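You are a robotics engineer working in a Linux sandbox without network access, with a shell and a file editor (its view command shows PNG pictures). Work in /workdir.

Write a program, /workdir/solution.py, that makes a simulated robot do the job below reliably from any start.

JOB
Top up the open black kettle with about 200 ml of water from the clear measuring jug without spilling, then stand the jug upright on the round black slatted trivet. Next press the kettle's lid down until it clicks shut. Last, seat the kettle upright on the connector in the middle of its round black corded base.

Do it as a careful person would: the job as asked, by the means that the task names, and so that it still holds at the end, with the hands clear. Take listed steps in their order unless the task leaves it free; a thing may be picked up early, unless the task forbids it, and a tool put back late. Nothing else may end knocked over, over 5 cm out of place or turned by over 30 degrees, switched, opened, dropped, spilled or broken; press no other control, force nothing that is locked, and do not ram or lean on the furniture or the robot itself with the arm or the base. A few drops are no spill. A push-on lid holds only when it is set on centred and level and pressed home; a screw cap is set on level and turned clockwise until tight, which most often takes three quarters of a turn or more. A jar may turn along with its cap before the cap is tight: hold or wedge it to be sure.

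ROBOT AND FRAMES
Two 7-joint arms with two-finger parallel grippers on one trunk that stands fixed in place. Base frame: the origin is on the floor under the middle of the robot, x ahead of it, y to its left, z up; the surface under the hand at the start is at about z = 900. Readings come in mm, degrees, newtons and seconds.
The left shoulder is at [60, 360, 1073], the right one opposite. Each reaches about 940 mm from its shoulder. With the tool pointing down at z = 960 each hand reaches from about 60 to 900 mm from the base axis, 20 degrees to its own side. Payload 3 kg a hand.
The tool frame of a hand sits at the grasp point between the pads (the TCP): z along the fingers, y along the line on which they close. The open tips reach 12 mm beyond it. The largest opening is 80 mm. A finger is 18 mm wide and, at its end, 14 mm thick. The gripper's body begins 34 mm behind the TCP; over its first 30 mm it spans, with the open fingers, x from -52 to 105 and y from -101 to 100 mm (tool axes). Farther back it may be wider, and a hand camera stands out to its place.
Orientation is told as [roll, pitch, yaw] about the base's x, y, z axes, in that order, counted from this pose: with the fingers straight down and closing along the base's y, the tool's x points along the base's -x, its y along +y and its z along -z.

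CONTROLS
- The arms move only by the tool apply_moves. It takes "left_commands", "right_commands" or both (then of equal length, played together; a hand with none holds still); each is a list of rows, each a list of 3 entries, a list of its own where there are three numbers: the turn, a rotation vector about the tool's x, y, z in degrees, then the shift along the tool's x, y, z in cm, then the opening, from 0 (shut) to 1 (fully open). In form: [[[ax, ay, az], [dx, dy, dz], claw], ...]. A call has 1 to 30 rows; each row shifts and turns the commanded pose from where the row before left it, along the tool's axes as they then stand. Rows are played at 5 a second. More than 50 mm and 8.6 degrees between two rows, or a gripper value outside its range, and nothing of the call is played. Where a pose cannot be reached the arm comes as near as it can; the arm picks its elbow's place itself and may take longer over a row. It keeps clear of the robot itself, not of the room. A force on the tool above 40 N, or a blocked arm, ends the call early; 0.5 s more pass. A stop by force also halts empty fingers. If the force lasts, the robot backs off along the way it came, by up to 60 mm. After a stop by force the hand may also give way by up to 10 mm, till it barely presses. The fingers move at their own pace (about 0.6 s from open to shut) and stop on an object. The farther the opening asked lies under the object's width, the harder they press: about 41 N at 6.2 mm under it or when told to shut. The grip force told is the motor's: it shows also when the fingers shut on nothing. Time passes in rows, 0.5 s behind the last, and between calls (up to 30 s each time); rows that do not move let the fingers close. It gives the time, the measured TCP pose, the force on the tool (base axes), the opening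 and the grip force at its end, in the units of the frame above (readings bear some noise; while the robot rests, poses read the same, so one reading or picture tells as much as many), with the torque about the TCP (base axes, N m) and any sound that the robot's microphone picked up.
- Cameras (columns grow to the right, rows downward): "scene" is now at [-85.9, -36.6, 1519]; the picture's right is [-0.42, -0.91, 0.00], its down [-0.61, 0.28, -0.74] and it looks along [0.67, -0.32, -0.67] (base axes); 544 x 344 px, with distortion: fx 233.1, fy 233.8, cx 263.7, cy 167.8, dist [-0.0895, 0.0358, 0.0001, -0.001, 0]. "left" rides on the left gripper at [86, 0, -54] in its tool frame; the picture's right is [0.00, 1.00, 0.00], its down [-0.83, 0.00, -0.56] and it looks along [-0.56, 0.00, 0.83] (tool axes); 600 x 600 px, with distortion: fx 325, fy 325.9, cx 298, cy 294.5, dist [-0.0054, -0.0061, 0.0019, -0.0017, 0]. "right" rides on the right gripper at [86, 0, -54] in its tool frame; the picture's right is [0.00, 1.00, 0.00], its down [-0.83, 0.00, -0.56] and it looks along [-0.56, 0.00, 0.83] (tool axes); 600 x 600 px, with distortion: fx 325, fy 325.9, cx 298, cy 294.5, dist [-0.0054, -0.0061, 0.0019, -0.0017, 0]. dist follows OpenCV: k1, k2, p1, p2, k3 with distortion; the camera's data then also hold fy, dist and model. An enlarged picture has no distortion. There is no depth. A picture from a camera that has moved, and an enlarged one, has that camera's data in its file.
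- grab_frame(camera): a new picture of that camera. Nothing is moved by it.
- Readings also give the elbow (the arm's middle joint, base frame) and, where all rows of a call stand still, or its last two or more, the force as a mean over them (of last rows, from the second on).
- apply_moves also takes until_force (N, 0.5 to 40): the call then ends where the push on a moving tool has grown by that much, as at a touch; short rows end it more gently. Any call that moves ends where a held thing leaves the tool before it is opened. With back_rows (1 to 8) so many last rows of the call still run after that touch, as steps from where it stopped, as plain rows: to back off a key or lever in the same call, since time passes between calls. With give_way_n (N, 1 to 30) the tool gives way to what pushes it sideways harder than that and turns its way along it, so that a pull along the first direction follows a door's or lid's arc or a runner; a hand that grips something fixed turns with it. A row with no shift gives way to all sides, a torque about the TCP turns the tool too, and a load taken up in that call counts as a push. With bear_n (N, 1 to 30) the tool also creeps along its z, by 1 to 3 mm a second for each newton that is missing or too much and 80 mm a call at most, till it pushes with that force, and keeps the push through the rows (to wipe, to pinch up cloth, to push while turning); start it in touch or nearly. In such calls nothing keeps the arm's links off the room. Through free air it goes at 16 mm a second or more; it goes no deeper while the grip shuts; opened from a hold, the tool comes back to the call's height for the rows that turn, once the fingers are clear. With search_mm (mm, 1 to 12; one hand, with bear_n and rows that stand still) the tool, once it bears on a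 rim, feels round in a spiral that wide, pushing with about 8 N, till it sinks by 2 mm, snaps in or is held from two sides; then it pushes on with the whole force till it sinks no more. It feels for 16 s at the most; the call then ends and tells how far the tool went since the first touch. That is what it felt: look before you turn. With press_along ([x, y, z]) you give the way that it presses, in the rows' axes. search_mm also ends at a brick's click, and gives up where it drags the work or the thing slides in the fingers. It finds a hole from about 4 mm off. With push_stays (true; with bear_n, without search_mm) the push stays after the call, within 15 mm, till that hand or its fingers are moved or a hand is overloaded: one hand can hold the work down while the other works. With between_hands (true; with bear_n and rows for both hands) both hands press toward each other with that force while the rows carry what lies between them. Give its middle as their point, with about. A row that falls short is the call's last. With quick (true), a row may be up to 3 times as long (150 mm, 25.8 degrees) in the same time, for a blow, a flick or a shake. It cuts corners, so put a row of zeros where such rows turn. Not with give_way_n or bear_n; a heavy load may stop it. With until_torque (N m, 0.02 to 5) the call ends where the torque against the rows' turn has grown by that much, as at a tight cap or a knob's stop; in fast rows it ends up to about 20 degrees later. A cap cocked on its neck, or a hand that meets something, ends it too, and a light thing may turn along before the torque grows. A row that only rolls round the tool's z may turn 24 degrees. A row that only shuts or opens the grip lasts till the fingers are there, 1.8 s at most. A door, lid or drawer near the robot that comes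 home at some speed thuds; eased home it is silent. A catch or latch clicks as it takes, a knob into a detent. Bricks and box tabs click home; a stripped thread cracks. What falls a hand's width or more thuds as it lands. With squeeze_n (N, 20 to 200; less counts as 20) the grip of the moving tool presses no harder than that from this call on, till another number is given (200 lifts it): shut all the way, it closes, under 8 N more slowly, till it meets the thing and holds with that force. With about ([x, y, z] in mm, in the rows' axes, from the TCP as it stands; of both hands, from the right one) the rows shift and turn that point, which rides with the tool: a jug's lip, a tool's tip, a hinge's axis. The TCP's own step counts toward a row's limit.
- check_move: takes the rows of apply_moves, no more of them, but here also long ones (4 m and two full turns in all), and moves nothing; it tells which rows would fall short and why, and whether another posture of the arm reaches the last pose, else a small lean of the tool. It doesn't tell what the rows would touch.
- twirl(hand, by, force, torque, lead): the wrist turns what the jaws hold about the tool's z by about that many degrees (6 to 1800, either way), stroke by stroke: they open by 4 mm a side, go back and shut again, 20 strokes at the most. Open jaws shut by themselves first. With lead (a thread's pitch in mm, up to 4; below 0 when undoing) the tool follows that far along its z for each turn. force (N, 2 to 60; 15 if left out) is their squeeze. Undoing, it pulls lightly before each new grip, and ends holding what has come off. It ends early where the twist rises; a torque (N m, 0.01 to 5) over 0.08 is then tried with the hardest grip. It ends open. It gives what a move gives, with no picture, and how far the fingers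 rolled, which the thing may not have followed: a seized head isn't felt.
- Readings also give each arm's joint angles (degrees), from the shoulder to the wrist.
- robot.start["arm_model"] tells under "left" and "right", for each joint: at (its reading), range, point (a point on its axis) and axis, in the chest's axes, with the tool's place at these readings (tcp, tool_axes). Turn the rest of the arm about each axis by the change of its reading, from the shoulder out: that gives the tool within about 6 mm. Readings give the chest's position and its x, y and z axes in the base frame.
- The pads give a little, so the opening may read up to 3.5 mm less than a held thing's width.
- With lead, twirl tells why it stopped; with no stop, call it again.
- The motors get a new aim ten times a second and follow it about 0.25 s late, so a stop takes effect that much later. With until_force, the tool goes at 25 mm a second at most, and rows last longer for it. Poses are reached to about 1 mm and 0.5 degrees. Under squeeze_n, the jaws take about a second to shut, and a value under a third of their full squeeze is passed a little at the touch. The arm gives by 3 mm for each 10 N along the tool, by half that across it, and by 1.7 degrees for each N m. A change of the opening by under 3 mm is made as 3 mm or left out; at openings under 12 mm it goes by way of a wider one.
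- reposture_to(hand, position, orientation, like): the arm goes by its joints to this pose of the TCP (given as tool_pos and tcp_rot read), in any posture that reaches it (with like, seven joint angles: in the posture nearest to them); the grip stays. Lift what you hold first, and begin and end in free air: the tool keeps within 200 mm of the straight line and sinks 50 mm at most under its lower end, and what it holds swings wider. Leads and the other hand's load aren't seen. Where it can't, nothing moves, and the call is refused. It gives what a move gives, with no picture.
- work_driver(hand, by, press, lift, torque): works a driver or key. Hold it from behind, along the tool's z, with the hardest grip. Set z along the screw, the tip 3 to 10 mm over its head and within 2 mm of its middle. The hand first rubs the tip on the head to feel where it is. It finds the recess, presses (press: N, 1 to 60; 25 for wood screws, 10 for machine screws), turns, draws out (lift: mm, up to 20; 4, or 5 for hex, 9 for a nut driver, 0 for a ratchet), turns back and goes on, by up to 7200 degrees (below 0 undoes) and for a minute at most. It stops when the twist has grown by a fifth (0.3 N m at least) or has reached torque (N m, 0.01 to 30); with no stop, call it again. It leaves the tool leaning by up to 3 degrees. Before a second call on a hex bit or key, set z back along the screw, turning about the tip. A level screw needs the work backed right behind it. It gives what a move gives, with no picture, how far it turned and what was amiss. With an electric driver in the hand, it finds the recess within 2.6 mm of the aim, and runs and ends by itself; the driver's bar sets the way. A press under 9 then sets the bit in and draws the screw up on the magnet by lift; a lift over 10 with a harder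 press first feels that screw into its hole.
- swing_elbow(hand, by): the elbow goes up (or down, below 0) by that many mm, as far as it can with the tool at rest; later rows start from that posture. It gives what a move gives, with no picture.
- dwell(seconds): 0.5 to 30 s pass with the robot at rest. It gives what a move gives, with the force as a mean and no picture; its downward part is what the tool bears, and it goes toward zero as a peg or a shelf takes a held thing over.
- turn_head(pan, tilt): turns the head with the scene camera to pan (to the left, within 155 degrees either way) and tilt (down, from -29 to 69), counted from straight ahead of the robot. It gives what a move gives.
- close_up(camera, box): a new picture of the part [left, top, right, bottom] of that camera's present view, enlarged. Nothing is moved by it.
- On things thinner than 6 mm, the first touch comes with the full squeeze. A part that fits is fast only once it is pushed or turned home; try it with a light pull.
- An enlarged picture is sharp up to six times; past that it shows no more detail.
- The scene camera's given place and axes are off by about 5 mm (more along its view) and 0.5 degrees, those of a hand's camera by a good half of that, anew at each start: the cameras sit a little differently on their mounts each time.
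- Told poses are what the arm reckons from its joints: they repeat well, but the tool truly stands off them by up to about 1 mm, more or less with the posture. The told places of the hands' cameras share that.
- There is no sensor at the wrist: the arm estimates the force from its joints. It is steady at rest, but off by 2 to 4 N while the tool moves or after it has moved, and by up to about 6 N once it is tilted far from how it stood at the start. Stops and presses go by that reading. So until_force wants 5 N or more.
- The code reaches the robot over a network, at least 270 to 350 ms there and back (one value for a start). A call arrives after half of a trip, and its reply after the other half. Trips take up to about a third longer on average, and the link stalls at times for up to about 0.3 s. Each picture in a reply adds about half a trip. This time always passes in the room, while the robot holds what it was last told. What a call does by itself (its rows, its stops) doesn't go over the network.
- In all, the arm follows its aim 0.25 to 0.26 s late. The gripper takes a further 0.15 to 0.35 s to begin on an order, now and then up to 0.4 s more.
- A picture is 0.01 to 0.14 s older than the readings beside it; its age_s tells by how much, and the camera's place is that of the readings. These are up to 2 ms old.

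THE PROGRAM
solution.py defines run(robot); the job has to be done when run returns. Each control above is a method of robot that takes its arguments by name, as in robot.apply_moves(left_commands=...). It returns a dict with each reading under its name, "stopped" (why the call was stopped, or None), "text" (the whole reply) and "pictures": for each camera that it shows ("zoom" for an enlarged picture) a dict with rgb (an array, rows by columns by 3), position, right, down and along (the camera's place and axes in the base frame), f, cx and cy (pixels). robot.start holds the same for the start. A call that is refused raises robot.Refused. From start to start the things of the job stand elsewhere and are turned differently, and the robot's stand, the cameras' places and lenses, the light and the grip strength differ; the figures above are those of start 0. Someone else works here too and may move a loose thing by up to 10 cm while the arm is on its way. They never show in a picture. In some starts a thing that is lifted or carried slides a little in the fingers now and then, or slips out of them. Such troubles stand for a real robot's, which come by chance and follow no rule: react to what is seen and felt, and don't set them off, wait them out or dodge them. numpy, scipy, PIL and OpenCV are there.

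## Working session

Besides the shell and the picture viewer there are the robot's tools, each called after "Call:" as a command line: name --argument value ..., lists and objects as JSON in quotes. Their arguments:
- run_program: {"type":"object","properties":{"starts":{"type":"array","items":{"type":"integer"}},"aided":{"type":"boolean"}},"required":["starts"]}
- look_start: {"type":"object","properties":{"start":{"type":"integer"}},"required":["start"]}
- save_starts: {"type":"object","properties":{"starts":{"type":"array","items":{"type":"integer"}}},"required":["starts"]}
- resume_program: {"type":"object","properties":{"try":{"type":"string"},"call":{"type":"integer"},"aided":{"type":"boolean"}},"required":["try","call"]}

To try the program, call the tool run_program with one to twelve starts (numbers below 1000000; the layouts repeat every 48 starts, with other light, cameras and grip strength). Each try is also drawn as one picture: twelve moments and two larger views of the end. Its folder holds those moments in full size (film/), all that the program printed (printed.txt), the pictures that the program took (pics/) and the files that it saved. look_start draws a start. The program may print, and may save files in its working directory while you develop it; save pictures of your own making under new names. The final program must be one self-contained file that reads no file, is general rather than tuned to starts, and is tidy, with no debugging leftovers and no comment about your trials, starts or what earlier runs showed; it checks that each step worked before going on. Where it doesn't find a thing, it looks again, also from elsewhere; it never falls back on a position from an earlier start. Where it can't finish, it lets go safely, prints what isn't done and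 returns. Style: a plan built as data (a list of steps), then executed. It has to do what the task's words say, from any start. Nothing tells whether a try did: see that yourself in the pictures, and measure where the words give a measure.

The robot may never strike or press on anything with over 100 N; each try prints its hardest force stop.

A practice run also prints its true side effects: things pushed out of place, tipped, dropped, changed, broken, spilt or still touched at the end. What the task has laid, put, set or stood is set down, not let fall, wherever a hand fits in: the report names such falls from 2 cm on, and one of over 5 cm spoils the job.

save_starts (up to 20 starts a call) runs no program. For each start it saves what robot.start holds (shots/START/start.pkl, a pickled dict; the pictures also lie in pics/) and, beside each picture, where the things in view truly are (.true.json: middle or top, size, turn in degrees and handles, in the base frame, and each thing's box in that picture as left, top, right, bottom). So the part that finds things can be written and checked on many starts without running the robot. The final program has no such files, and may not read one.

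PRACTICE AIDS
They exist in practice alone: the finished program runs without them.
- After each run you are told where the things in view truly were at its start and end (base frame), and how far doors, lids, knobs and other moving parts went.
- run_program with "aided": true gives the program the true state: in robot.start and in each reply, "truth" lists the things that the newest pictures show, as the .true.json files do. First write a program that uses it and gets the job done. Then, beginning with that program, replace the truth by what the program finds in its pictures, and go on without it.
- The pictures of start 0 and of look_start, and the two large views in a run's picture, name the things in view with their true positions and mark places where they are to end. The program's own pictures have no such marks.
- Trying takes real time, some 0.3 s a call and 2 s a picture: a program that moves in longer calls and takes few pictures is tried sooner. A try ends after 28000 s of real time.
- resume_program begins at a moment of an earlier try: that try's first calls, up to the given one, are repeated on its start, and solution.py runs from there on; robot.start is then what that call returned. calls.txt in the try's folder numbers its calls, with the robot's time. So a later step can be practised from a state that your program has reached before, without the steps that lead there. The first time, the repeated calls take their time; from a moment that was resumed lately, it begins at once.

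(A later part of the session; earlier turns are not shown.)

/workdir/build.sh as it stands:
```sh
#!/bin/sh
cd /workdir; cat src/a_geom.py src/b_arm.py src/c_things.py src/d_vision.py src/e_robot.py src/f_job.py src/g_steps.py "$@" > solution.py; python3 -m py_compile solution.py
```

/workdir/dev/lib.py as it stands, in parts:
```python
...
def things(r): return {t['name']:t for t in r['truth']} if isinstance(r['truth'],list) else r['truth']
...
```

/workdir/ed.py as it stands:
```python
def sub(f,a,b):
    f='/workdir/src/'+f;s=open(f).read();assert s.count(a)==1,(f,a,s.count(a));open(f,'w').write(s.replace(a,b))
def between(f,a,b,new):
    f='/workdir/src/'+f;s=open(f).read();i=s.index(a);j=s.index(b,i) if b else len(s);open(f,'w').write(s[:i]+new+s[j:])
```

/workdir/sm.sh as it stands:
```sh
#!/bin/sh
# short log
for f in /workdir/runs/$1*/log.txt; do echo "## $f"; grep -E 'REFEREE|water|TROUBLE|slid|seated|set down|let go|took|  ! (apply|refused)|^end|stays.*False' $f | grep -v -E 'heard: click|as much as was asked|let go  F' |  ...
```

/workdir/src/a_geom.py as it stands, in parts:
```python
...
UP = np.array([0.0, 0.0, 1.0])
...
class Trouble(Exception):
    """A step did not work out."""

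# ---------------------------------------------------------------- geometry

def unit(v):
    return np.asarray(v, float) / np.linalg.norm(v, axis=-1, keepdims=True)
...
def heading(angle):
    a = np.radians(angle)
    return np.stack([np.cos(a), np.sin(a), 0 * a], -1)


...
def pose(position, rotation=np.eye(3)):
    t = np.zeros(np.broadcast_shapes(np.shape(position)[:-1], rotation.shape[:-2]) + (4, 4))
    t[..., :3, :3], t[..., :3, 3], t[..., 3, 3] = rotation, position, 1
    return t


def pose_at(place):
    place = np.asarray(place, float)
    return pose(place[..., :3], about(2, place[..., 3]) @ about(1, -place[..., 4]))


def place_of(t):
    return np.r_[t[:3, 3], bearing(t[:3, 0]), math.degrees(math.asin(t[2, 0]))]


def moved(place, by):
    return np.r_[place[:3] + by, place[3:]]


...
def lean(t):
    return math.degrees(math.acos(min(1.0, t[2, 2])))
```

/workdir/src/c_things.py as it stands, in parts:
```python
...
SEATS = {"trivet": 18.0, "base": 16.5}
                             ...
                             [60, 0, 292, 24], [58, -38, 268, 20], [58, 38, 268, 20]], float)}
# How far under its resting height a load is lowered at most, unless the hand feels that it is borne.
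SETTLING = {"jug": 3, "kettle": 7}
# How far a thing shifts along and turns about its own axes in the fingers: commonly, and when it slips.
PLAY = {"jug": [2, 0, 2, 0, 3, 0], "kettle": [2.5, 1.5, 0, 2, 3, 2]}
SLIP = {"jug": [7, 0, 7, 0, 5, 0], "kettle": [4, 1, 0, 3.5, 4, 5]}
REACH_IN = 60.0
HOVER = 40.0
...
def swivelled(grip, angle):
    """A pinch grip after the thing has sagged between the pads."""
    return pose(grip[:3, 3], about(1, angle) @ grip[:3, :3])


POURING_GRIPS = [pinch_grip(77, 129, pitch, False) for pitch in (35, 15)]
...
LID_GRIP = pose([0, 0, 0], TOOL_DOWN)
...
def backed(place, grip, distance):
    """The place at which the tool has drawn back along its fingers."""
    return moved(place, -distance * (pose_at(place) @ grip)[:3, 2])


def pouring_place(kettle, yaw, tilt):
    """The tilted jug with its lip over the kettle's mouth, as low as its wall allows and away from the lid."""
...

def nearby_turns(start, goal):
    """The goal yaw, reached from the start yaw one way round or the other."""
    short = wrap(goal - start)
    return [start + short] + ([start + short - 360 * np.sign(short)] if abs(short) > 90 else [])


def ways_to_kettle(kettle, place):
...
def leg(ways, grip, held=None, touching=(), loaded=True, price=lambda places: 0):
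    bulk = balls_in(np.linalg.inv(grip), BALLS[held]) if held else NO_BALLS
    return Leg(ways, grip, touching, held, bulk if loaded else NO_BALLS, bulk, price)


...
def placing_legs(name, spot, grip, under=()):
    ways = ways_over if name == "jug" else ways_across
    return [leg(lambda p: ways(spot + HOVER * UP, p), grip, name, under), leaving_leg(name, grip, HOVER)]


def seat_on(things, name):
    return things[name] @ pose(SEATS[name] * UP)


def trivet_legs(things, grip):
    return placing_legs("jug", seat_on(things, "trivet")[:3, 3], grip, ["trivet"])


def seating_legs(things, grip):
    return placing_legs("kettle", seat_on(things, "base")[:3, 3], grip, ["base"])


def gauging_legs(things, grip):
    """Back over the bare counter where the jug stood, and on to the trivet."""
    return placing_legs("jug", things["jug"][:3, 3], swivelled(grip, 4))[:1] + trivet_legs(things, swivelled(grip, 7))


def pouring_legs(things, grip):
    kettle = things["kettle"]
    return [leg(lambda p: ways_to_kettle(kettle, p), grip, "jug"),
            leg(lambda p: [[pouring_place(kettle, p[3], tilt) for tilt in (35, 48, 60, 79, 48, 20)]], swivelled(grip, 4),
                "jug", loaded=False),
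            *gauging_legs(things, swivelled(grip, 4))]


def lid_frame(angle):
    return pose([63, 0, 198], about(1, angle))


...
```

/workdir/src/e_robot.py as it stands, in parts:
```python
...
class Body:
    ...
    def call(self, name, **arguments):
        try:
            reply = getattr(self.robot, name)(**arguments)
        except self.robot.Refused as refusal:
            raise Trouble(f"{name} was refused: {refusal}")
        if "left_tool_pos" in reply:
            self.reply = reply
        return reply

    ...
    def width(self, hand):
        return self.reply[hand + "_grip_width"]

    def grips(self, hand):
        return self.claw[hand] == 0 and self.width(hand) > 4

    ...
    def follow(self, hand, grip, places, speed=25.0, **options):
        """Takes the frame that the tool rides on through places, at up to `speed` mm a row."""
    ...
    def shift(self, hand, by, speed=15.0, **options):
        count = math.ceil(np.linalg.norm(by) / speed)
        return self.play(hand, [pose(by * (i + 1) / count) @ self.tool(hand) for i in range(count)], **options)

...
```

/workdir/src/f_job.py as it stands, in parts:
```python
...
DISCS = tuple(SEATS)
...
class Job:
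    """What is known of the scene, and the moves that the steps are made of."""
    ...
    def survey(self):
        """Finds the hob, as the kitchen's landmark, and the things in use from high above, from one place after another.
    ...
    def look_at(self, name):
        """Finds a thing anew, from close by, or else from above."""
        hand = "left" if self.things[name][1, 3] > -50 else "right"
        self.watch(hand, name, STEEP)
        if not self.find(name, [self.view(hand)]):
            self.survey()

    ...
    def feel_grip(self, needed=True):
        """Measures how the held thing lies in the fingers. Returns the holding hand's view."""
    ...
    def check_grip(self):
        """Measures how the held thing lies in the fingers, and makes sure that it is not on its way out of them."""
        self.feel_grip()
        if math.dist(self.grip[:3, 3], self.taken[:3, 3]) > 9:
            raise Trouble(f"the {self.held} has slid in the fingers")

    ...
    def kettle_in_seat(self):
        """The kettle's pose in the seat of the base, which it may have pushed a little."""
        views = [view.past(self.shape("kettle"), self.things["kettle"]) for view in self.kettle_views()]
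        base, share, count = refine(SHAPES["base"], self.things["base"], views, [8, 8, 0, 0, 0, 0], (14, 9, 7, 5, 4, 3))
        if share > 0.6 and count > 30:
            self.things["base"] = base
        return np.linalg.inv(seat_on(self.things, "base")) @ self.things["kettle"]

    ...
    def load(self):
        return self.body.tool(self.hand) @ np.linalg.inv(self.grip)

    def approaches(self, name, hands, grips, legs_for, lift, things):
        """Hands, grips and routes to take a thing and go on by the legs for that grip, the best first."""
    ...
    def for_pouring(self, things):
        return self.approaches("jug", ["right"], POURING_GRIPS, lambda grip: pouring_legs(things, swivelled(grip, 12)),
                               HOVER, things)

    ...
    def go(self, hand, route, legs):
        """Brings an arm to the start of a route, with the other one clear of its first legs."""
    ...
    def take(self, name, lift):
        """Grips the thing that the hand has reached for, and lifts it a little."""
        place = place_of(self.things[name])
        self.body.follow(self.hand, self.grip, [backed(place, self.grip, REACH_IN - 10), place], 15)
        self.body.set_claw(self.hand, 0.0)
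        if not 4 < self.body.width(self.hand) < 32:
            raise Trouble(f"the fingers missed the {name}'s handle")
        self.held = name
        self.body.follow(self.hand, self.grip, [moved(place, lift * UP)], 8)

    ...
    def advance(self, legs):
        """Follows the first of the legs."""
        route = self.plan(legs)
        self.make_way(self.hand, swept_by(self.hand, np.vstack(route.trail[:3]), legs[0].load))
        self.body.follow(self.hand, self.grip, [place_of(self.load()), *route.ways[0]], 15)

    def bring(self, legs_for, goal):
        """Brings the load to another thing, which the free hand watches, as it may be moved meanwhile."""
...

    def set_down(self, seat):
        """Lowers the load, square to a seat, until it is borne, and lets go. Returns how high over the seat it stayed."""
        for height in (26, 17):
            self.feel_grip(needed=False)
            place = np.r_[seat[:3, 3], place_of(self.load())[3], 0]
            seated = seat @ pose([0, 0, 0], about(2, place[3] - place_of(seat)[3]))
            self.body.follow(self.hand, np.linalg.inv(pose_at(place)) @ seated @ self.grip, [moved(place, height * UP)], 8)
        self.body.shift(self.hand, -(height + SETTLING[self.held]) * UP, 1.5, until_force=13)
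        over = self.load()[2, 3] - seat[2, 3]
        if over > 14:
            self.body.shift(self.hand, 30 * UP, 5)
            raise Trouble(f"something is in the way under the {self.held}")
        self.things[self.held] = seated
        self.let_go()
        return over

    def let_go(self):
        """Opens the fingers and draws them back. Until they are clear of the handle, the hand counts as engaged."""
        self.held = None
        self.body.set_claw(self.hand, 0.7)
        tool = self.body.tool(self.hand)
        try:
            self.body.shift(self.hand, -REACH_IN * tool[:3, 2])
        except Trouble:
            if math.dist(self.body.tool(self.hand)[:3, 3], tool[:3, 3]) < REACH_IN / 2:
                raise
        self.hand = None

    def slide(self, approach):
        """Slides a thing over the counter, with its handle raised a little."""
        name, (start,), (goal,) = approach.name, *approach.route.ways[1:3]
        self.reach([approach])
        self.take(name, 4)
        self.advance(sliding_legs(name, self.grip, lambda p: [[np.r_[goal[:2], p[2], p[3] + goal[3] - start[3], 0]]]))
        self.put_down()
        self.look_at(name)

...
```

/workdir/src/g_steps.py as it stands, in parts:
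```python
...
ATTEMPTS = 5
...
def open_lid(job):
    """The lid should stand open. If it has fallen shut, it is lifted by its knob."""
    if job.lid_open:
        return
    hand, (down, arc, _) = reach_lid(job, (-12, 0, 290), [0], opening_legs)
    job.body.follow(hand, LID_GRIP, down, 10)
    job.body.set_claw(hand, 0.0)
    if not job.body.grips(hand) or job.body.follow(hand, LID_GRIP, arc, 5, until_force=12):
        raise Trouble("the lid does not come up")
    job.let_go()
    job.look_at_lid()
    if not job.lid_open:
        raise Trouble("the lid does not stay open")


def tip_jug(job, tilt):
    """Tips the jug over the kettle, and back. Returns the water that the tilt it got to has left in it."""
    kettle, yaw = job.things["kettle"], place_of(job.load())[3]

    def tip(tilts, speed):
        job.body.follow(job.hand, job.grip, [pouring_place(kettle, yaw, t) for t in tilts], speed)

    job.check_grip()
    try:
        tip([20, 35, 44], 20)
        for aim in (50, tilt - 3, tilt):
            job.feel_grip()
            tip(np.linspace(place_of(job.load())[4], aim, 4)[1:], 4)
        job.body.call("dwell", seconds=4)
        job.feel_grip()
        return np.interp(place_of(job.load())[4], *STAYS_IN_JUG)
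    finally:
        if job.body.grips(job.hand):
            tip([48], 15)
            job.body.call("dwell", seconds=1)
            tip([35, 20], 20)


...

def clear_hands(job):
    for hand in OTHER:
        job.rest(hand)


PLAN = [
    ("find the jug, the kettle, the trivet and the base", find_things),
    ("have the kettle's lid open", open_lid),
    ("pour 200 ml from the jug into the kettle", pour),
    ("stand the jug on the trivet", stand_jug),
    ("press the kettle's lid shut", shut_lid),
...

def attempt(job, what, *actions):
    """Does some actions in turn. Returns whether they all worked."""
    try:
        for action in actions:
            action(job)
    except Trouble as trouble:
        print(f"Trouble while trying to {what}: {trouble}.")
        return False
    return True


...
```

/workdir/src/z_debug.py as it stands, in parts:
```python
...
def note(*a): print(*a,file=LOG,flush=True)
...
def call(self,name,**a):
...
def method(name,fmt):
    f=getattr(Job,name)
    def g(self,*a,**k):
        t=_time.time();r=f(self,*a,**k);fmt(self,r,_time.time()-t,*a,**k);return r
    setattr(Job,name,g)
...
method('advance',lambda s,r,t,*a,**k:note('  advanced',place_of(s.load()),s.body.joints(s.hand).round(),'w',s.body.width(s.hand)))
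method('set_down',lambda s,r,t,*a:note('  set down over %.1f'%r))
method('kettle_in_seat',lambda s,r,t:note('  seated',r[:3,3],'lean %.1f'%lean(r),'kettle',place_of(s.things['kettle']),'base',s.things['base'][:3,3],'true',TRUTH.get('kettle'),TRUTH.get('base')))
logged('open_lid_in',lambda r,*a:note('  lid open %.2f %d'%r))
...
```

```bash
cd /workdir && cp -r src old/src5 && cat > /tmp/e.py <<'E'
from ed import *
# pouring plan for a range of sags
between('c_things.py','def pouring_legs','def lid_frame','''def pouring_legs(things, grip, sags=(4,)):
    """To the kettle, tipping for each further sag that there may be, and on."""
    kettle = things["kettle"]
    return [leg(lambda p: ways_to_kettle(kettle, p), grip, "jug"),
            *[leg(lambda p: [[pouring_place(kettle, p[3], tilt) for tilt in (35, 48, 60, 79, 48, 20)]], swivelled(grip, sag),
                  "jug", loaded=False) for sag in sags],
            *gauging_legs(things, swivelled(grip, 4))]


''')
sub('f_job.py','''        return self.approaches("jug", ["right"], POURING_GRIPS, lambda grip: pouring_legs(things, swivelled(grip, 12)),
                               HOVER, things)''','''        return self.approaches("jug", ["right"], POURING_GRIPS,
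                               lambda grip: pouring_legs(things, swivelled(grip, 10), (-8, 10)), HOVER, things)''')
# hooking the kettle in
sub('c_things.py','''REACH_IN = 60.0''','''KETTLE_FOOT = 77.0
# How far the kettle's foot is drawn out from its seat, how high it is and how the kettle is tilted, as it is hooked in.
DIPPED, DRAWN, LEVELLED = (-18, 17, -10), (13, 1.5, -10), (11, 2, 0)
REACH_IN = 60.0''')
sub('c_things.py','''def nearby_turns''','''def footed_place(spot, yaw, out, height, tilt):
    """The kettle over a spot, tilted about the part of its foot that is under the handle."""
    foot = spot + (KETTLE_FOOT + out) * heading(yaw) + height * UP
    return np.r_[foot - KETTLE_FOOT * pose_at([0, 0, 0, yaw, tilt])[:3, 0], yaw, tilt]


def nearby_turns''')
between('c_things.py','def seat_on','def gauging_legs','''def seat_on(things, name):
    return things[name][:3, 3] + SEATS[name] * UP


def trivet_legs(things, grip):
    return placing_legs("jug", seat_on(things, "trivet"), grip, ["trivet"])


def seating_legs(things, grip):
    seat = seat_on(things, "base")
    over, leaving = placing_legs("kettle", seat, grip, ["base"])
    hooking = leg(lambda p: [[footed_place(seat, p[3], *stage) for stage in (DIPPED, DRAWN, LEVELLED)] + [p]], grip,
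                  "kettle", loaded=False)
    return [over, hooking, leaving]


''')
sub('f_job.py','''        return np.linalg.inv(seat_on(self.things, "base")) @ self.things["kettle"]''','''        return self.things["kettle"][:3, 3] - seat_on(self.things, "base")''')
sub('f_job.py','''"""The kettle's pose in the seat of the base, which it may have pushed a little."""''','''"""How far the kettle stands from its seat in the base, which it may have pushed a little."""''')
sub('f_job.py','''        place = place_of(self.things[name])
        self.body.follow(self.hand, self.grip, [backed(place, self.grip, REACH_IN - 10), place], 15)
''','''        place = place_of(self.things[name])
        grip = np.linalg.inv(pose_at(place)) @ self.things[name] @ self.grip
        self.body.follow(self.hand, grip, [backed(place, grip, REACH_IN - 10), place], 15)
''')
sub('f_job.py','''        self.body.follow(self.hand, self.grip, [moved(place, lift * UP)], 8)''','''        self.body.follow(self.hand, grip, [moved(place, lift * UP)], 8)''')
between('f_job.py','    def set_down','    def let_go','''    def lower(self, depth, force):
        self.body.shift(self.hand, -depth * UP, 1.5, until_force=force)

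    def set_down(self, spot, heights=(26, 17)):
        """Brings the load to some heights over a spot, measuring it anew for each, lowers it until it is borne, and lets go."""
        for height in heights:
            self.feel_grip(needed=False)
            self.body.follow(self.hand, self.grip, [np.r_[spot + height * UP, place_of(self.load())[3], 0]], 8)
        self.lower(self.load()[2, 3] - spot[2] + 3, 13)
        place = place_of(self.load())
        if place[2] > spot[2] + 14:
            self.body.shift(self.hand, 30 * UP, 5)
            raise Trouble(f"something is in the way under the {self.held}")
        self.things[self.held] = pose_at([*place[:4], 0])
        self.let_go()

    def hook_in(self, seat):
        """Dips the kettle's foot into the base's dish and draws it against the rim, which lines the two up.

        Returns whether there was a dish. If the foot meets a flat top instead, the kettle is brought over its middle.
        """
        def move(out, height, tilt, speed):
            self.body.follow(self.hand, self.grip, [footed_place(seat, place_of(self.load())[3], out, height, tilt)], speed)

        for more in (12, 0):
            self.feel_grip(needed=False)
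            move(*np.add(DIPPED, (0, more, 0)), 8)
        self.lower(DIPPED[1] + 2, 8)
        floor = (self.load() @ [KETTLE_FOOT, 0, 0, 1])[2] - seat[2]
        if floor > 3.5:
            move(0, floor + 8, 0, 5)
            return False
        for stage in ((DIPPED[0], *DRAWN[1:]), DRAWN, LEVELLED):
            move(*np.add(stage, (0, floor, 0)), 3)
        self.things["base"] = pose((LEVELLED[0] - 3) * heading(place_of(self.load())[3])) @ self.things["base"]
        return True

''')
between('f_job.py','        self.put_down()\n        self.look_at(name)',None,'''        self.put_down(self.load()[:2, 3])
        self.look_at(name)

    def put_down(self, spot):
        """Lets a thing sink back to the height that it was taken from, at a spot close by, and lets go."""
        place = np.r_[spot, self.things[self.held][2, 3], place_of(self.load())[3], 0]
        self.body.follow(self.hand, self.grip, [place], 3)
        self.things[self.held] = pose_at(place)
        self.let_go()

    def free_hands(self):
        """Puts what is held back where it was taken from, unless it is only being slid."""
        if self.held and self.body.grips(self.hand):
            home, now = self.things[self.held][:3, 3], self.load()[:3, 3]
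            if math.dist(home[:2], now[:2]) < 55 and now[2] < home[2] + 1.5 * HOVER:
                self.put_down(home[:2])
            elif now[2] < home[2] + 10:
                self.put_down(now[:2])
            else:
                self.advance(placing_legs(self.held, home, self.grip, DISCS))
                self.set_down(home)
        if self.hand:
            self.let_go()

''')
sub('c_things.py','''# How far under its resting height a load is lowered at most, unless the hand feels that it is borne.
SETTLING = {"jug": 3, "kettle": 7}
''','')
sub('g_steps.py','''    if not job.body.grips(hand) or job.body.follow(hand, LID_GRIP, arc, 5, until_force=12):
        raise Trouble("the lid does not come up")
''','''    if job.body.grips(hand):
        job.body.follow(hand, LID_GRIP, arc, 5, until_force=12)
''')
sub('g_steps.py','the lid does not stay open','the lid does not come up')
between('g_steps.py','    job.feel_grip()\n    job.bring(seating_legs','def clear_hands','''    job.check_grip()
    job.bring(seating_legs, "base")
    dished = job.hook_in(seat_on(job.things, "base"))
    job.set_down(seat_on(job.things, "base"), ())
    job.in_use = ["kettle"]
    off = job.kettle_in_seat()
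    job.in_use = []
    if math.hypot(*off[:2]) > (12 if off[2] < 5 else 8):
        raise Trouble("the kettle stands off the middle of its base")
    if off[2] > 5:
        raise (Trouble if dished else Impasse)("the kettle stands on its base, but does not sink onto the connector")


''')
sub('a_geom.py','''

# ---------------------------------------------------------------- geometry''','''

class Impasse(Trouble):
    """A step did not work out, and trying again would not help."""


# ---------------------------------------------------------------- geometry''')
between('g_steps.py','def attempt',None,'''def attempt(job, what, step, times):
    """Tries a step, after each trouble with empty hands and a new look round. Returns whether it worked."""
    for again in range(times):
        try:
            if again:
                job.free_hands()
                job.survey()
            step(job)
            return True
        except Trouble as trouble:
            print(f"Trouble while trying to {what}: {trouble}.")
            if isinstance(trouble, Impasse):
                break
    return False


def run(robot):
    job = Job(robot)
    for i, (what, step) in enumerate(PLAN):
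        if not attempt(job, what, step, ATTEMPTS):
            cleared = attempt(job, "let go safely", clear_hands, 2)
            print("Not done: " + "; ".join(what for what, _ in PLAN[i:len(PLAN) - cleared]) + ".")
            return
    print("Done.")

''')
sub('g_steps.py','''def clear_hands(job):
''','''def clear_hands(job):
    job.free_hands()
''')
sub('e_robot.py','''        except self.robot.Refused as refusal:
''','''        except self.robot.Refused as refusal:
            if name != "dwell":
                self.call("dwell", seconds=0.5)
''')
sub('z_debug.py',"method('set_down',lambda s,r,t,*a:note('  set down over %.1f'%r))","method('lower',lambda s,r,t,*a:note('  lowered',place_of(s.load()),'foot %.1f'%(s.load()@[77,0,0,1])[2],'F',s.body.reply[s.hand+'_ft_force']))\nmethod('hook_in',lambda s,r,t,a:note('  hooked',r,a,'F',s.body.reply[s.hand+'_ft_force'],'w',s.body.width(s.hand)))")
sub('z_debug.py',"note('  seated',r[:3,3],'lean %.1f'%lean(r),","note('  seated',r,'lean %.1f'%lean(s.things['kettle']),")
E
./ed.sh; sed -i 's/set down|/lowered|hooked|/' sm.sh; cat toff.py; tail -50 toff2.out | cut -c1-150
```

```text
import time,sys,json
for f in('a_geom','b_arm','c_things','d_vision','e_robot','f_job','g_steps'): exec(open(f'/workdir/src/{f}.py').read())
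from truths import layout,NS
np.set_printoptions(suppress=True,precision=0,linewidth=200)
H=json.load(open('hobs.json'))
def job_of(n):
    j=Job(type('R',(),{'start':{}}));j.things={k:pose_at([v[0],v[1],900,v[3],0]) for k,v in layout(n).items()};j.hob=np.array(H[str(n)]);return j
def simslide(j,a):
    j.things[a.name]=slid_to(a);j.log+=f' {a.name}:{a.hand[0]}{[i for i,g in enumerate(SLIDING_GRIPS[a.name]) if g is a.grip][0]} e{a.route.ease:.0f}{a.route.ways[2][-1][[0,1,3]]}'
Job.slide=simslide
if __name__=='__main__':
  for n in ([int(x) for x in sys.argv[1:]] or NS):
    j=job_of(n);j.log='';t=time.time()
    a=j.arrange(['jug','kettle'],j.for_pouring);j.log+=' POUR '+str(a and (round(a[0].route.ease),[i for i,g in enumerate(POURING_GRIPS) if g is a[0].grip][0]))
    j.things['jug']=pose_at(a[0].route.ways[-1][0]) if a else j.things['trivet']
    j.lid_open=False;a=j.arrange(['kettle'],j.for_seating);j.log+=' SEAT %s'%(a and round(a[0].route.ease))
    print(n,j.log,'%.0fs'%(time.time()-t),flush=True)
0  kettle:r3 e7[351.  62.  92.] POUR (18, 0) SEAT 8 41s
1  kettle:l3 e5[ 460.   50. -251.] POUR (10, 1) SEAT 14 24s
2  kettle:l3 e4[ 400.   50. -246.] POUR (17, 0) SEAT 14 35s
3  jug:l1 e10[ 380. -280.   51.] POUR (10, 0) kettle:l3 e19[460.  50. 103.] SEAT 14 37s
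4  jug:l0 e20[ 386. -210.  -36.] POUR (13, 0) SEAT 12 21s
5  kettle:r3 e3[400. -20.  97.] POUR (9, 1) SEAT 14 29s
6  POUR (13, 0) SEAT 2 3s
7  POUR (5, 1) SEAT 14 3s
8  POUR (14, 0) kettle:l3 e18[415.  74.  95.] SEAT 11 7s
9  jug:l0 e7[ 352. -284.  -14.] POUR (14, 1) SEAT 14 30s
10  POUR (9, 1) SEAT 14 2s
11  POUR (16, 0) SEAT 14 3s
12  POUR [] SEAT [] 1s
13  POUR (8, 1) kettle:l3 e19[400.  50.  90.] SEAT 14 11s
14  jug:r1 e13[ 386. -280.  -22.] POUR (10, 0) SEAT 14 32s
15  kettle:l0 e11[400.  50. 102.] POUR (13, 0) SEAT 14 18s
16  POUR (18, 0) SEAT 8 3s
17  jug:l0 e20[ 380. -210.  -20.] POUR (9, 0) SEAT 8 23s
18  POUR (9, 0) kettle:l3 e19[396.  16.  95.] SEAT 8 7s
20  kettle:l2 e8[400.  50.  87.] POUR (18, 0) SEAT 14 27s
21  POUR (7, 0) kettle:l3 e16[400.  50.  99.] SEAT 14 9s
22  POUR (18, 0) kettle:l3 e19[436.  46.  87.] SEAT 14 6s
23  POUR (7, 1) kettle:l3 e12[400.  50.  99.] SEAT 9 7s
24  POUR (12, 0) SEAT 8 3s
25  POUR (14, 0) SEAT 14 3s
26  POUR (15, 0) SEAT 14 2s
27  POUR (9, 1) SEAT 14 3s
28  POUR (13, 1) SEAT 14 3s
29  POUR (17, 0) SEAT 14 4s
30  POUR (16, 0) kettle:l3 e19[460.  50.  99.] SEAT 14 11s
31  POUR (18, 0) SEAT 8 3s
32  POUR (9, 1) SEAT 6 2s
33  kettle:l2 e10[446.  50. 100.] POUR (12, 1) SEAT 14 28s
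34  jug:r0 e1[ 380. -280.   16.] POUR (14, 1) kettle:l3 e4[400.  50. 100.] SEAT 10 23s
35  POUR (8, 0) SEAT 14 3s
36  jug:r0 e20[ 380. -350.   37.] POUR (11, 0) SEAT 13 25s
37  kettle:l0 e11[496.  50. 111.] POUR (14, 0) SEAT 10 20s
38  POUR (18, 0) SEAT 14 3s
39  kettle:l3 e3[ 400.   50. -254.] POUR (14, 1) SEAT 14 26s
40  POUR (14, 1) SEAT 14 3s
41  jug:r0 e20[ 380. -280.   48.] POUR (5, 0) SEAT 9 11s
42  POUR (15, 0) SEAT 11 4s
43  POUR (15, 0) SEAT 8 3s
44  kettle:l2 e5[460.  50.  99.] jug:r1 e2[ 380. -280.  -25.] POUR (18, 0) SEAT 14 32s
45  POUR (14, 1) kettle:l3 e8[387.  74.  92.] SEAT 9 10s
46  jug:l0 e20[ 364. -262.  -12.] POUR (18, 0) SEAT 7 22s
47  jug:l0 e7[ 343. -271.   11.] POUR (18, 0) SEAT 14 37s
```

```bash
cd /workdir && ls && ls src && wc -l src/*.py && cat build.sh ed.sh
```

```text
V.py
__pycache__
bh.py
bj.py
bk.py
build.sh
bundle.py
bw.py
crop.py
dev
dv.py
ed.py
ed.sh
fing0.py
fing1.py
fing2.py
fitc.py
hobs.json
hobs.py
koff.py
lg.sh
mont.py
old
pics
runs
shots
shp.py
sm.sh
solution.py
src
start0
tab.py
taps.json
tb.py
tb2.py
tb3.py
tc.py
tcan.py
tdbg.py
tdbg2.py
th.py
th2.py
tk.py
tk2.py
tk3.py
tl.py
toff.out
toff.py
toff2.out
tplan.py
truths.py
ts.py
tside.py
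tside2.py
tstage.py
tstat.py
tv1.py
tv2.py
v
why.py
a_geom.py
b_arm.py
c_things.py
d_vision.py
e_robot.py
f_job.py
g_steps.py
x1.py
x2.py
x3.py
x4.py
x5.py
z_debug.py
z_ref.py
  101 src/a_geom.py
  226 src/b_arm.py
  230 src/c_things.py
  356 src/d_vision.py
  102 src/e_robot.py
  390 src/f_job.py
  180 src/g_steps.py
   10 src/x1.py
   27 src/x2.py
    3 src/x3.py
   10 src/x4.py
   13 src/x5.py
   83 src/z_debug.py
   14 src/z_ref.py
 1745 total
#!/bin/sh
cd /workdir; cat src/a_geom.py src/b_arm.py src/c_things.py src/d_vision.py src/e_robot.py src/f_job.py src/g_steps.py "$@" > solution.py; python3 -m py_compile solution.py
#!/bin/sh
cd /workdir; PYTHONPATH=/workdir:$PYTHONPATH OMP_NUM_THREADS=1 python3 "${1:-/tmp/e.py}"
```

```bash
cd /workdir && cat src/a_geom.py src/b_arm.py
```

```text
"""Top up the kettle from the jug, stand the jug on the trivet, shut the lid, seat the kettle.

Lengths are in mm, angles in degrees, volumes in ml. A pose is a 4x4 matrix in the base frame.
A place is (x, y, z, yaw, tilt): a thing's own x points to its handle, and tilt lowers its spout.
"""
import copy
import itertools
import math
from collections import namedtuple

import cv2
import numpy as np
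from scipy.spatial.distance import cdist
from scipy.spatial.transform import Rotation

COUNTER = 900.0
UP = np.array([0.0, 0.0, 1.0])
TOOL_DOWN = np.diag([-1.0, 1.0, -1.0])


class Trouble(Exception):
    """A step did not work out."""


class Impasse(Trouble):
    """A step did not work out, and trying again would not help."""


# ---------------------------------------------------------------- geometry

def unit(v):
    return np.asarray(v, float) / np.linalg.norm(v, axis=-1, keepdims=True)


def wrap(angle):
    return (angle + 180.0) % 360.0 - 180.0


def heading(angle):
    a = np.radians(angle)
    return np.stack([np.cos(a), np.sin(a), 0 * a], -1)


def bearing(v):
    return math.degrees(math.atan2(v[1], v[0]))


def about(axis, angle):
    """Rotation matrices about the x, y or z axis (0, 1, 2), for one angle or an array of them."""
    a = np.radians(angle)
    i, j = (axis + 1) % 3, (axis + 2) % 3
    r = np.zeros(np.shape(a) + (3, 3))
    r[..., axis, axis] = 1
    r[..., i, i] = r[..., j, j] = np.cos(a)
    r[..., j, i] = np.sin(a)
    r[..., i, j] = -r[..., j, i]
    return r


def pose(position, rotation=np.eye(3)):
    t = np.zeros(np.broadcast_shapes(np.shape(position)[:-1], rotation.shape[:-2]) + (4, 4))
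    t[..., :3, :3], t[..., :3, 3], t[..., 3, 3] = rotation, position, 1
    return t


def pose_at(place):
    place = np.asarray(place, float)
    return pose(place[..., :3], about(2, place[..., 3]) @ about(1, -place[..., 4]))


def place_of(t):
    return np.r_[t[:3, 3], bearing(t[:3, 0]), math.degrees(math.asin(t[2, 0]))]


def moved(place, by):
    return np.r_[place[:3] + by, place[3:]]


def carry(t, points):
    """Points given in the frame t, in the frame that t is given in."""
    return points @ np.swapaxes(t[..., :3, :3], -1, -2) + t[..., None, :3, 3]


def grid(*axes):
    return np.stack(np.meshgrid(*axes), -1).reshape(-1, len(axes)).astype(float)


def turn_between(a, b):
    return Rotation.from_matrix(a[:3, :3].T @ b[:3, :3]).as_rotvec(degrees=True)


def apart(a, b):
    """How far two poses of a thing differ, at its middle or toward its handle."""
    points = np.array([[0.0, 0, 0], [80, 0, 0]])
    return np.linalg.norm(carry(a, points) - carry(b, points), axis=1).max()


def lean(t):
    return math.degrees(math.acos(min(1.0, t[2, 2])))


# ---------------------------------------------------------------- the arms
# The model is the right arm's; the left arm is its mirror image.

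JOINT_LOW = np.array([-164.0, -99, -164, 6, -164, -33, -209])
JOINT_HIGH = np.array([164.0, 99, 164, 174, 164, 179, 119])
SHOULDER = np.array([60.0, -360, 1073])
UPPER_ARM = np.array([82.5, 0, 316])
FOREARM = np.array([-82.5, 0, 384])
WRIST = np.array([-88.0, 0, 207])
MIRROR = {"right": np.ones(3), "left": np.array([1.0, -1, 1])}
OTHER = {"right": "left", "left": "right"}
CAMERA_MOUNT = pose([86, 0, -54], np.array([[0, -0.8275, -0.5615], [1, 0, 0], [0, -0.5615, 0.8275]]))
# Balls (x, y, z, radius) round the hand, in the tool frame.
HAND_BALLS = np.array([[0, -62, -66, 44], [0, 0, -66, 44], [0, 62, -66, 44], [80, 0, -66, 36],
                       [0, -36, -8, 22], [0, 36, -8, 22]], float)
SHOULDER_BALLS = np.array([[*SHOULDER * side, 130] for side in MIRROR.values()])
NO_BALLS = np.zeros((0, 4))


def mirrored(hand, t):
    m = np.r_[MIRROR[hand], 1]
    return t * m[:, None] * m


def links(q):
    """The axes of the seven links and the places of elbow, wrist and TCP."""
    axes = [about(2, q[..., 0])]
    for i in range(1, 7):
        axes.append(axes[-1] @ about(1 if i % 2 else 2, q[..., i]))
    elbow = SHOULDER + axes[2] @ UPPER_ARM
    wrist = elbow + axes[3] @ FOREARM
    return axes, elbow, wrist, wrist + axes[5] @ WRIST


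def tool_at(hand, q):
    axes, _, _, tcp = links(q)
    return mirrored(hand, pose(tcp, axes[6]))


def step_toward(hand, q, tools):
    """One least-motion step of the joints toward tool poses, as the robot makes it, and the gap it had."""
    tools = mirrored(hand, tools)
    axes, elbow, wrist, tcp = links(q)
    spin = np.stack([axes[i][..., 1 if i % 2 else 2] for i in range(7)], 1)
    arms = tcp[:, None] - np.stack([SHOULDER + 0 * tcp] * 3 + [elbow, wrist, wrist, tcp], 1)
    jacobian = np.concatenate([np.cross(spin, arms) / 1000, spin], 2)
    turn = np.cross(axes[6], tools[..., :3, :3], axis=-2).sum(-1) / 2
    gap = np.concatenate([(tools[..., :3, 3] - tcp) / 1000, turn], 1)
    pull = np.linalg.solve(np.swapaxes(jacobian, 1, 2) @ jacobian + 1e-5 * np.eye(6), gap[..., None])
    return q + np.degrees(jacobian @ pull)[..., 0], 1000 * np.linalg.norm(gap, axis=1)


def solve(hand, q, tools):
    """Postures at the tool poses, found from the guesses q, and which of them got there."""
    for _ in range(24):
        reached, gap = step_toward(hand, q, tools)
        step = reached - q
        q = q + step * (25 / np.maximum(abs(step).max(1, keepdims=True), 25))
        q = q.clip(JOINT_LOW + 3, JOINT_HIGH - 3)
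    return q, (gap < 0.5) & (abs(tool_at(hand, q) - tools)[:, :3, :3].max((1, 2)) < 0.05)


def random_postures(count):
    return np.random.default_rng(0).uniform([-130, -70, -130, 50, -140, 0, -195], [130, 70, 130, 160, 140, 165, 105],
                                            (count, 7))


def balls_in(t, balls):
    centres = carry(t, balls[..., :3])
    return np.concatenate([centres, np.broadcast_to(balls[..., 3:], centres.shape[:-1] + (1,))], -1)


def arm_balls(hand, q):
    """Balls round the links, and the tool pose."""
    axes, elbow, wrist, tcp = links(q)
    upper, lower = SHOULDER + 316 * axes[2][..., 2], wrist - 384 * axes[3][..., 2]
    flange = tcp - 207 * axes[6][..., 2]
    centres = np.stack([(SHOULDER + upper) / 2, (upper + elbow) / 2, elbow, 0.75 * lower + 0.25 * wrist,
                        (lower + wrist) / 2, 0.25 * lower + 0.75 * wrist, wrist, flange,
                        tcp - 130 * axes[6][..., 2]], -2) * MIRROR[hand]
    radii = np.broadcast_to([70.0, 75, 90, 65, 75, 90, 90, 70, 55], centres.shape[:-1])
    return np.concatenate([centres, radii[..., None]], -1), mirrored(hand, pose(tcp, axes[6]))


def gap_to_posts(balls, posts):
    """Least distance from balls to upright cylinders (x, y, top, radius)."""
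    d = balls[..., None, :3] - posts[:, :3]
    side = np.hypot(d[..., 0], d[..., 1]) - posts[:, 3]
    outside = np.hypot(np.maximum(side, 0), np.maximum(d[..., 2], 0))
    return (outside - balls[..., 3:]).min((-1, -2), initial=999)


def gap_to_balls(balls, others):
    d = cdist(balls.reshape(-1, 4)[:, :3], others[:, :3]) - others[:, 3]
    return (d.min(1, initial=999).reshape(balls.shape[:-1]) - balls[..., 3]).min(-1)


def gap_to_blocks(balls, blocks):
    d = np.maximum(blocks[:, 0] - balls[..., None, :3], balls[..., None, :3] - blocks[:, 1])
    return (np.sqrt((np.maximum(d, 0) ** 2).sum(-1)) - balls[..., 3:]).min((-1, -2), initial=999)


class Room:
    """What one arm has to keep clear of: the things as posts by name, fixed blocks, and the other arm's balls."""

    def __init__(self, hand, posts, blocks, other_arm=NO_BALLS):
        self.hand, self.posts, self.blocks, self.other_arm = hand, posts, blocks, other_arm

    def posts_but(self, *names):
        return np.vstack([NO_BALLS] + [posts for name, posts in self.posts.items() if name not in names])

    def ease(self, q, touching=(), held=None, load=NO_BALLS, bulk=NO_BALLS):
        """How much room postures leave, at the joints' limits and round the arm: under 0 there is none.

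        The balls of a load, which has to keep clear of the room, and of a bulk, which the arm has to, are in the tool frame.
        """
        arm, tool = arm_balls(self.hand, q)
        hand = balls_in(tool, np.vstack([HAND_BALLS, load]))
        both = np.concatenate([arm, hand], -2)
        gap = np.minimum.reduce([
            gap_to_posts(arm, self.posts_but(held)) - 10,
            gap_to_posts(hand, self.posts_but(held, *touching)),
            gap_to_blocks(both, self.blocks),
            gap_to_balls(both, self.other_arm) - 20,
            gap_to_balls(hand, SHOULDER_BALLS),
            gap_to_balls(balls_in(np.linalg.inv(tool), arm[..., :6, :]), bulk),
            (arm[..., 2] - arm[..., 3]).min(-1) - COUNTER - 20,
            (hand[..., 2] - hand[..., 3])[..., :len(HAND_BALLS)].min(-1) - COUNTER])
        joints = np.minimum(q - JOINT_LOW, JOINT_HIGH - q).min(-1) - 3
        return np.minimum.reduce([gap / 2, joints, q[..., 3] - 28])

    def postures(self, tool, touching=(), count=24):
        """A spread of postures that reach a tool pose and have room."""
        q, there = solve(self.hand, random_postures(300), tool)
        q = q[there]
        ease = self.ease(q, touching=touching)
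        chosen = []
        for i in np.argsort(-ease):
            if ease[i] > 0 and all(abs(q[i] - other).max() > 9 for other in chosen):
                chosen.append(q[i])
        return chosen[:count]

    def lookouts(self, start, name, outline, distances, slopes, screen):
        """Roomy postures from which the camera sees a thing's outline past the screening balls, the handiest first."""
        distance, slope, turn, roll = grid(distances, slopes, range(0, 360, 20), range(0, 360, 45)).T
        axes = about(2, turn) @ about(1, 90 + slope) @ about(2, roll)
        eyes = outline.mean(0) - distance[:, None] * axes[:, :, 2]
        rays = (eyes[:, None] + np.linspace(0.1, 0.95, 12)[:, None, None, None] * (outline - eyes[:, None])).transpose(1, 2, 0, 3)
        rays = np.insert(rays, 3, 10, -1)
        gaps = [gap_to_posts(rays, self.posts_but(name)), gap_to_balls(rays, screen), gap_to_blocks(rays, self.blocks)]
        hidden = (np.min(gaps, 0) < 0).mean(1)
        tools = np.tile(pose(eyes, axes @ about(0, -10)) @ np.linalg.inv(CAMERA_MOUNT), (3, 1, 1))
        q, there = solve(self.hand, np.repeat([start, *random_postures(2)], len(eyes), 0), tools)
        q, cost = q[there], np.tile(600 * hidden + 0.5 * distance, 3)[there]
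        ease = self.ease(q)
        cost += np.linalg.norm(q - start, axis=1) - 8 * np.minimum(ease, 20)
        return [q[i] for i in np.argsort(cost) if ease[i] > 8]

    def path(self, start, goal):
        """Postures that lead from one posture to another in up to three straight joint moves, or None."""
        ends = np.array([start, goal])
        at_ends = self.ease(ends)

        def free(a, b):
            q = a + np.linspace(0, 1, 30)[:, None, None] * (b - a)
            least = (at_ends - 2 + 0.2 * np.linalg.norm(q[..., None, :] - ends, axis=-1)).min(-1)
            return (self.ease(q) >= np.minimum(least, 8)).all(0)

        if free(start, goal)[0]:
            return [goal]
        spread = random_postures(300)
        around = (spread - spread.mean(0)) * 0.3
        vias = np.vstack([ends.mean(0) + around, start + around / 2, goal + around / 2, spread])
        firsts, lasts = vias[free(start, vias)], vias[free(vias, goal)]
        i, j = np.unravel_index(np.argsort(cdist(firsts, lasts), None)[:900], (len(firsts), len(lasts)))
        paths = [[firsts[i[k]], lasts[j[k]], goal] for k in np.flatnonzero(free(firsts[i], lasts[j]))] if len(i) else []
        return min(paths, key=lambda path: np.linalg.norm(np.diff([start, *path], axis=0), axis=1).sum(), default=None)


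# On a leg the tool rides at `grip` on a frame, for which ways(place) lists the ways on from a place.
# A route's trail holds its start posture and then the postures passed on each leg.
Leg = namedtuple("Leg", "ways grip touching held load bulk price")
Route = namedtuple("Route", "ease cost trail place ways")


def routes(room, starts, first, legs, least=0, slack=0, width=30):
    """Start postures and way points, leg by leg, the roomiest first. Some slack may be given for the first steps."""
    beam = [Route(20.0, 0.0, [q[None]], first, []) for q in starts]
    for leg in legs:
        trials = [(route, np.vstack([route.place, *way])) for route in beam for way in leg.ways(route.place)]
        if not trials:
            return []
        ease, q = np.array([r.ease for r, _ in trials]), np.array([r.trail[-1][-1] for r, _ in trials])
        points = np.array([way for _, way in trials])
        cost = np.array([r.cost for r, _ in trials]) + leg.price(points[:, -1])
        alive, trail = np.arange(len(trials)), [q.copy()]
        for start, span in zip(points.swapaxes(0, 1), np.diff(points, axis=1).swapaxes(0, 1)):
            steps = np.ceil(np.maximum(np.linalg.norm(span[:, :3], axis=1) / 45, abs(span[:, 3:]).max(1) / 9))
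            for i in range(1, int(steps.max()) + 1):
                go = alive[steps[alive] >= i]
                if not len(go):
                    break
                tools = pose_at(start[go] + span[go] * (i / steps[go])[:, None]) @ leg.grip
                reached = step_toward(room.hand, q[go], tools)[0]
                reached, gap = step_toward(room.hand, reached, tools)
                jump = abs(reached - q[go]).max(1)
                slack = max(slack - 3, 0)
                here = room.ease(reached, leg.touching, leg.held, leg.load, leg.bulk) + slack
                ease[go] = np.minimum.reduce([ease[go], here, 40 - gap, 45 - jump])
                cost[go] += jump / 150
                q[go] = reached
                trail.append(q.copy())
                alive = alive[ease[alive] > least]
        trail = np.array(trail)
        beam = [Route(ease[i], cost[i], trials[i][0].trail + [trail[:, i]], points[i, -1],
                      trials[i][0].ways + [points[i, 1:]]) for i in alive[np.argsort((cost - ease)[alive])[:width]]]
    return beam


def swept_by(hand, postures, load=NO_BALLS):
    """Balls round all that an arm passes through."""
    arm, tool = arm_balls(hand, postures)
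    balls = np.concatenate([arm, balls_in(tool, np.vstack([HAND_BALLS, load]))], -2).reshape(-1, 4)
    return balls[np.unique(np.round(balls / [60, 60, 60, 30]), axis=0, return_index=True)[1]]
```

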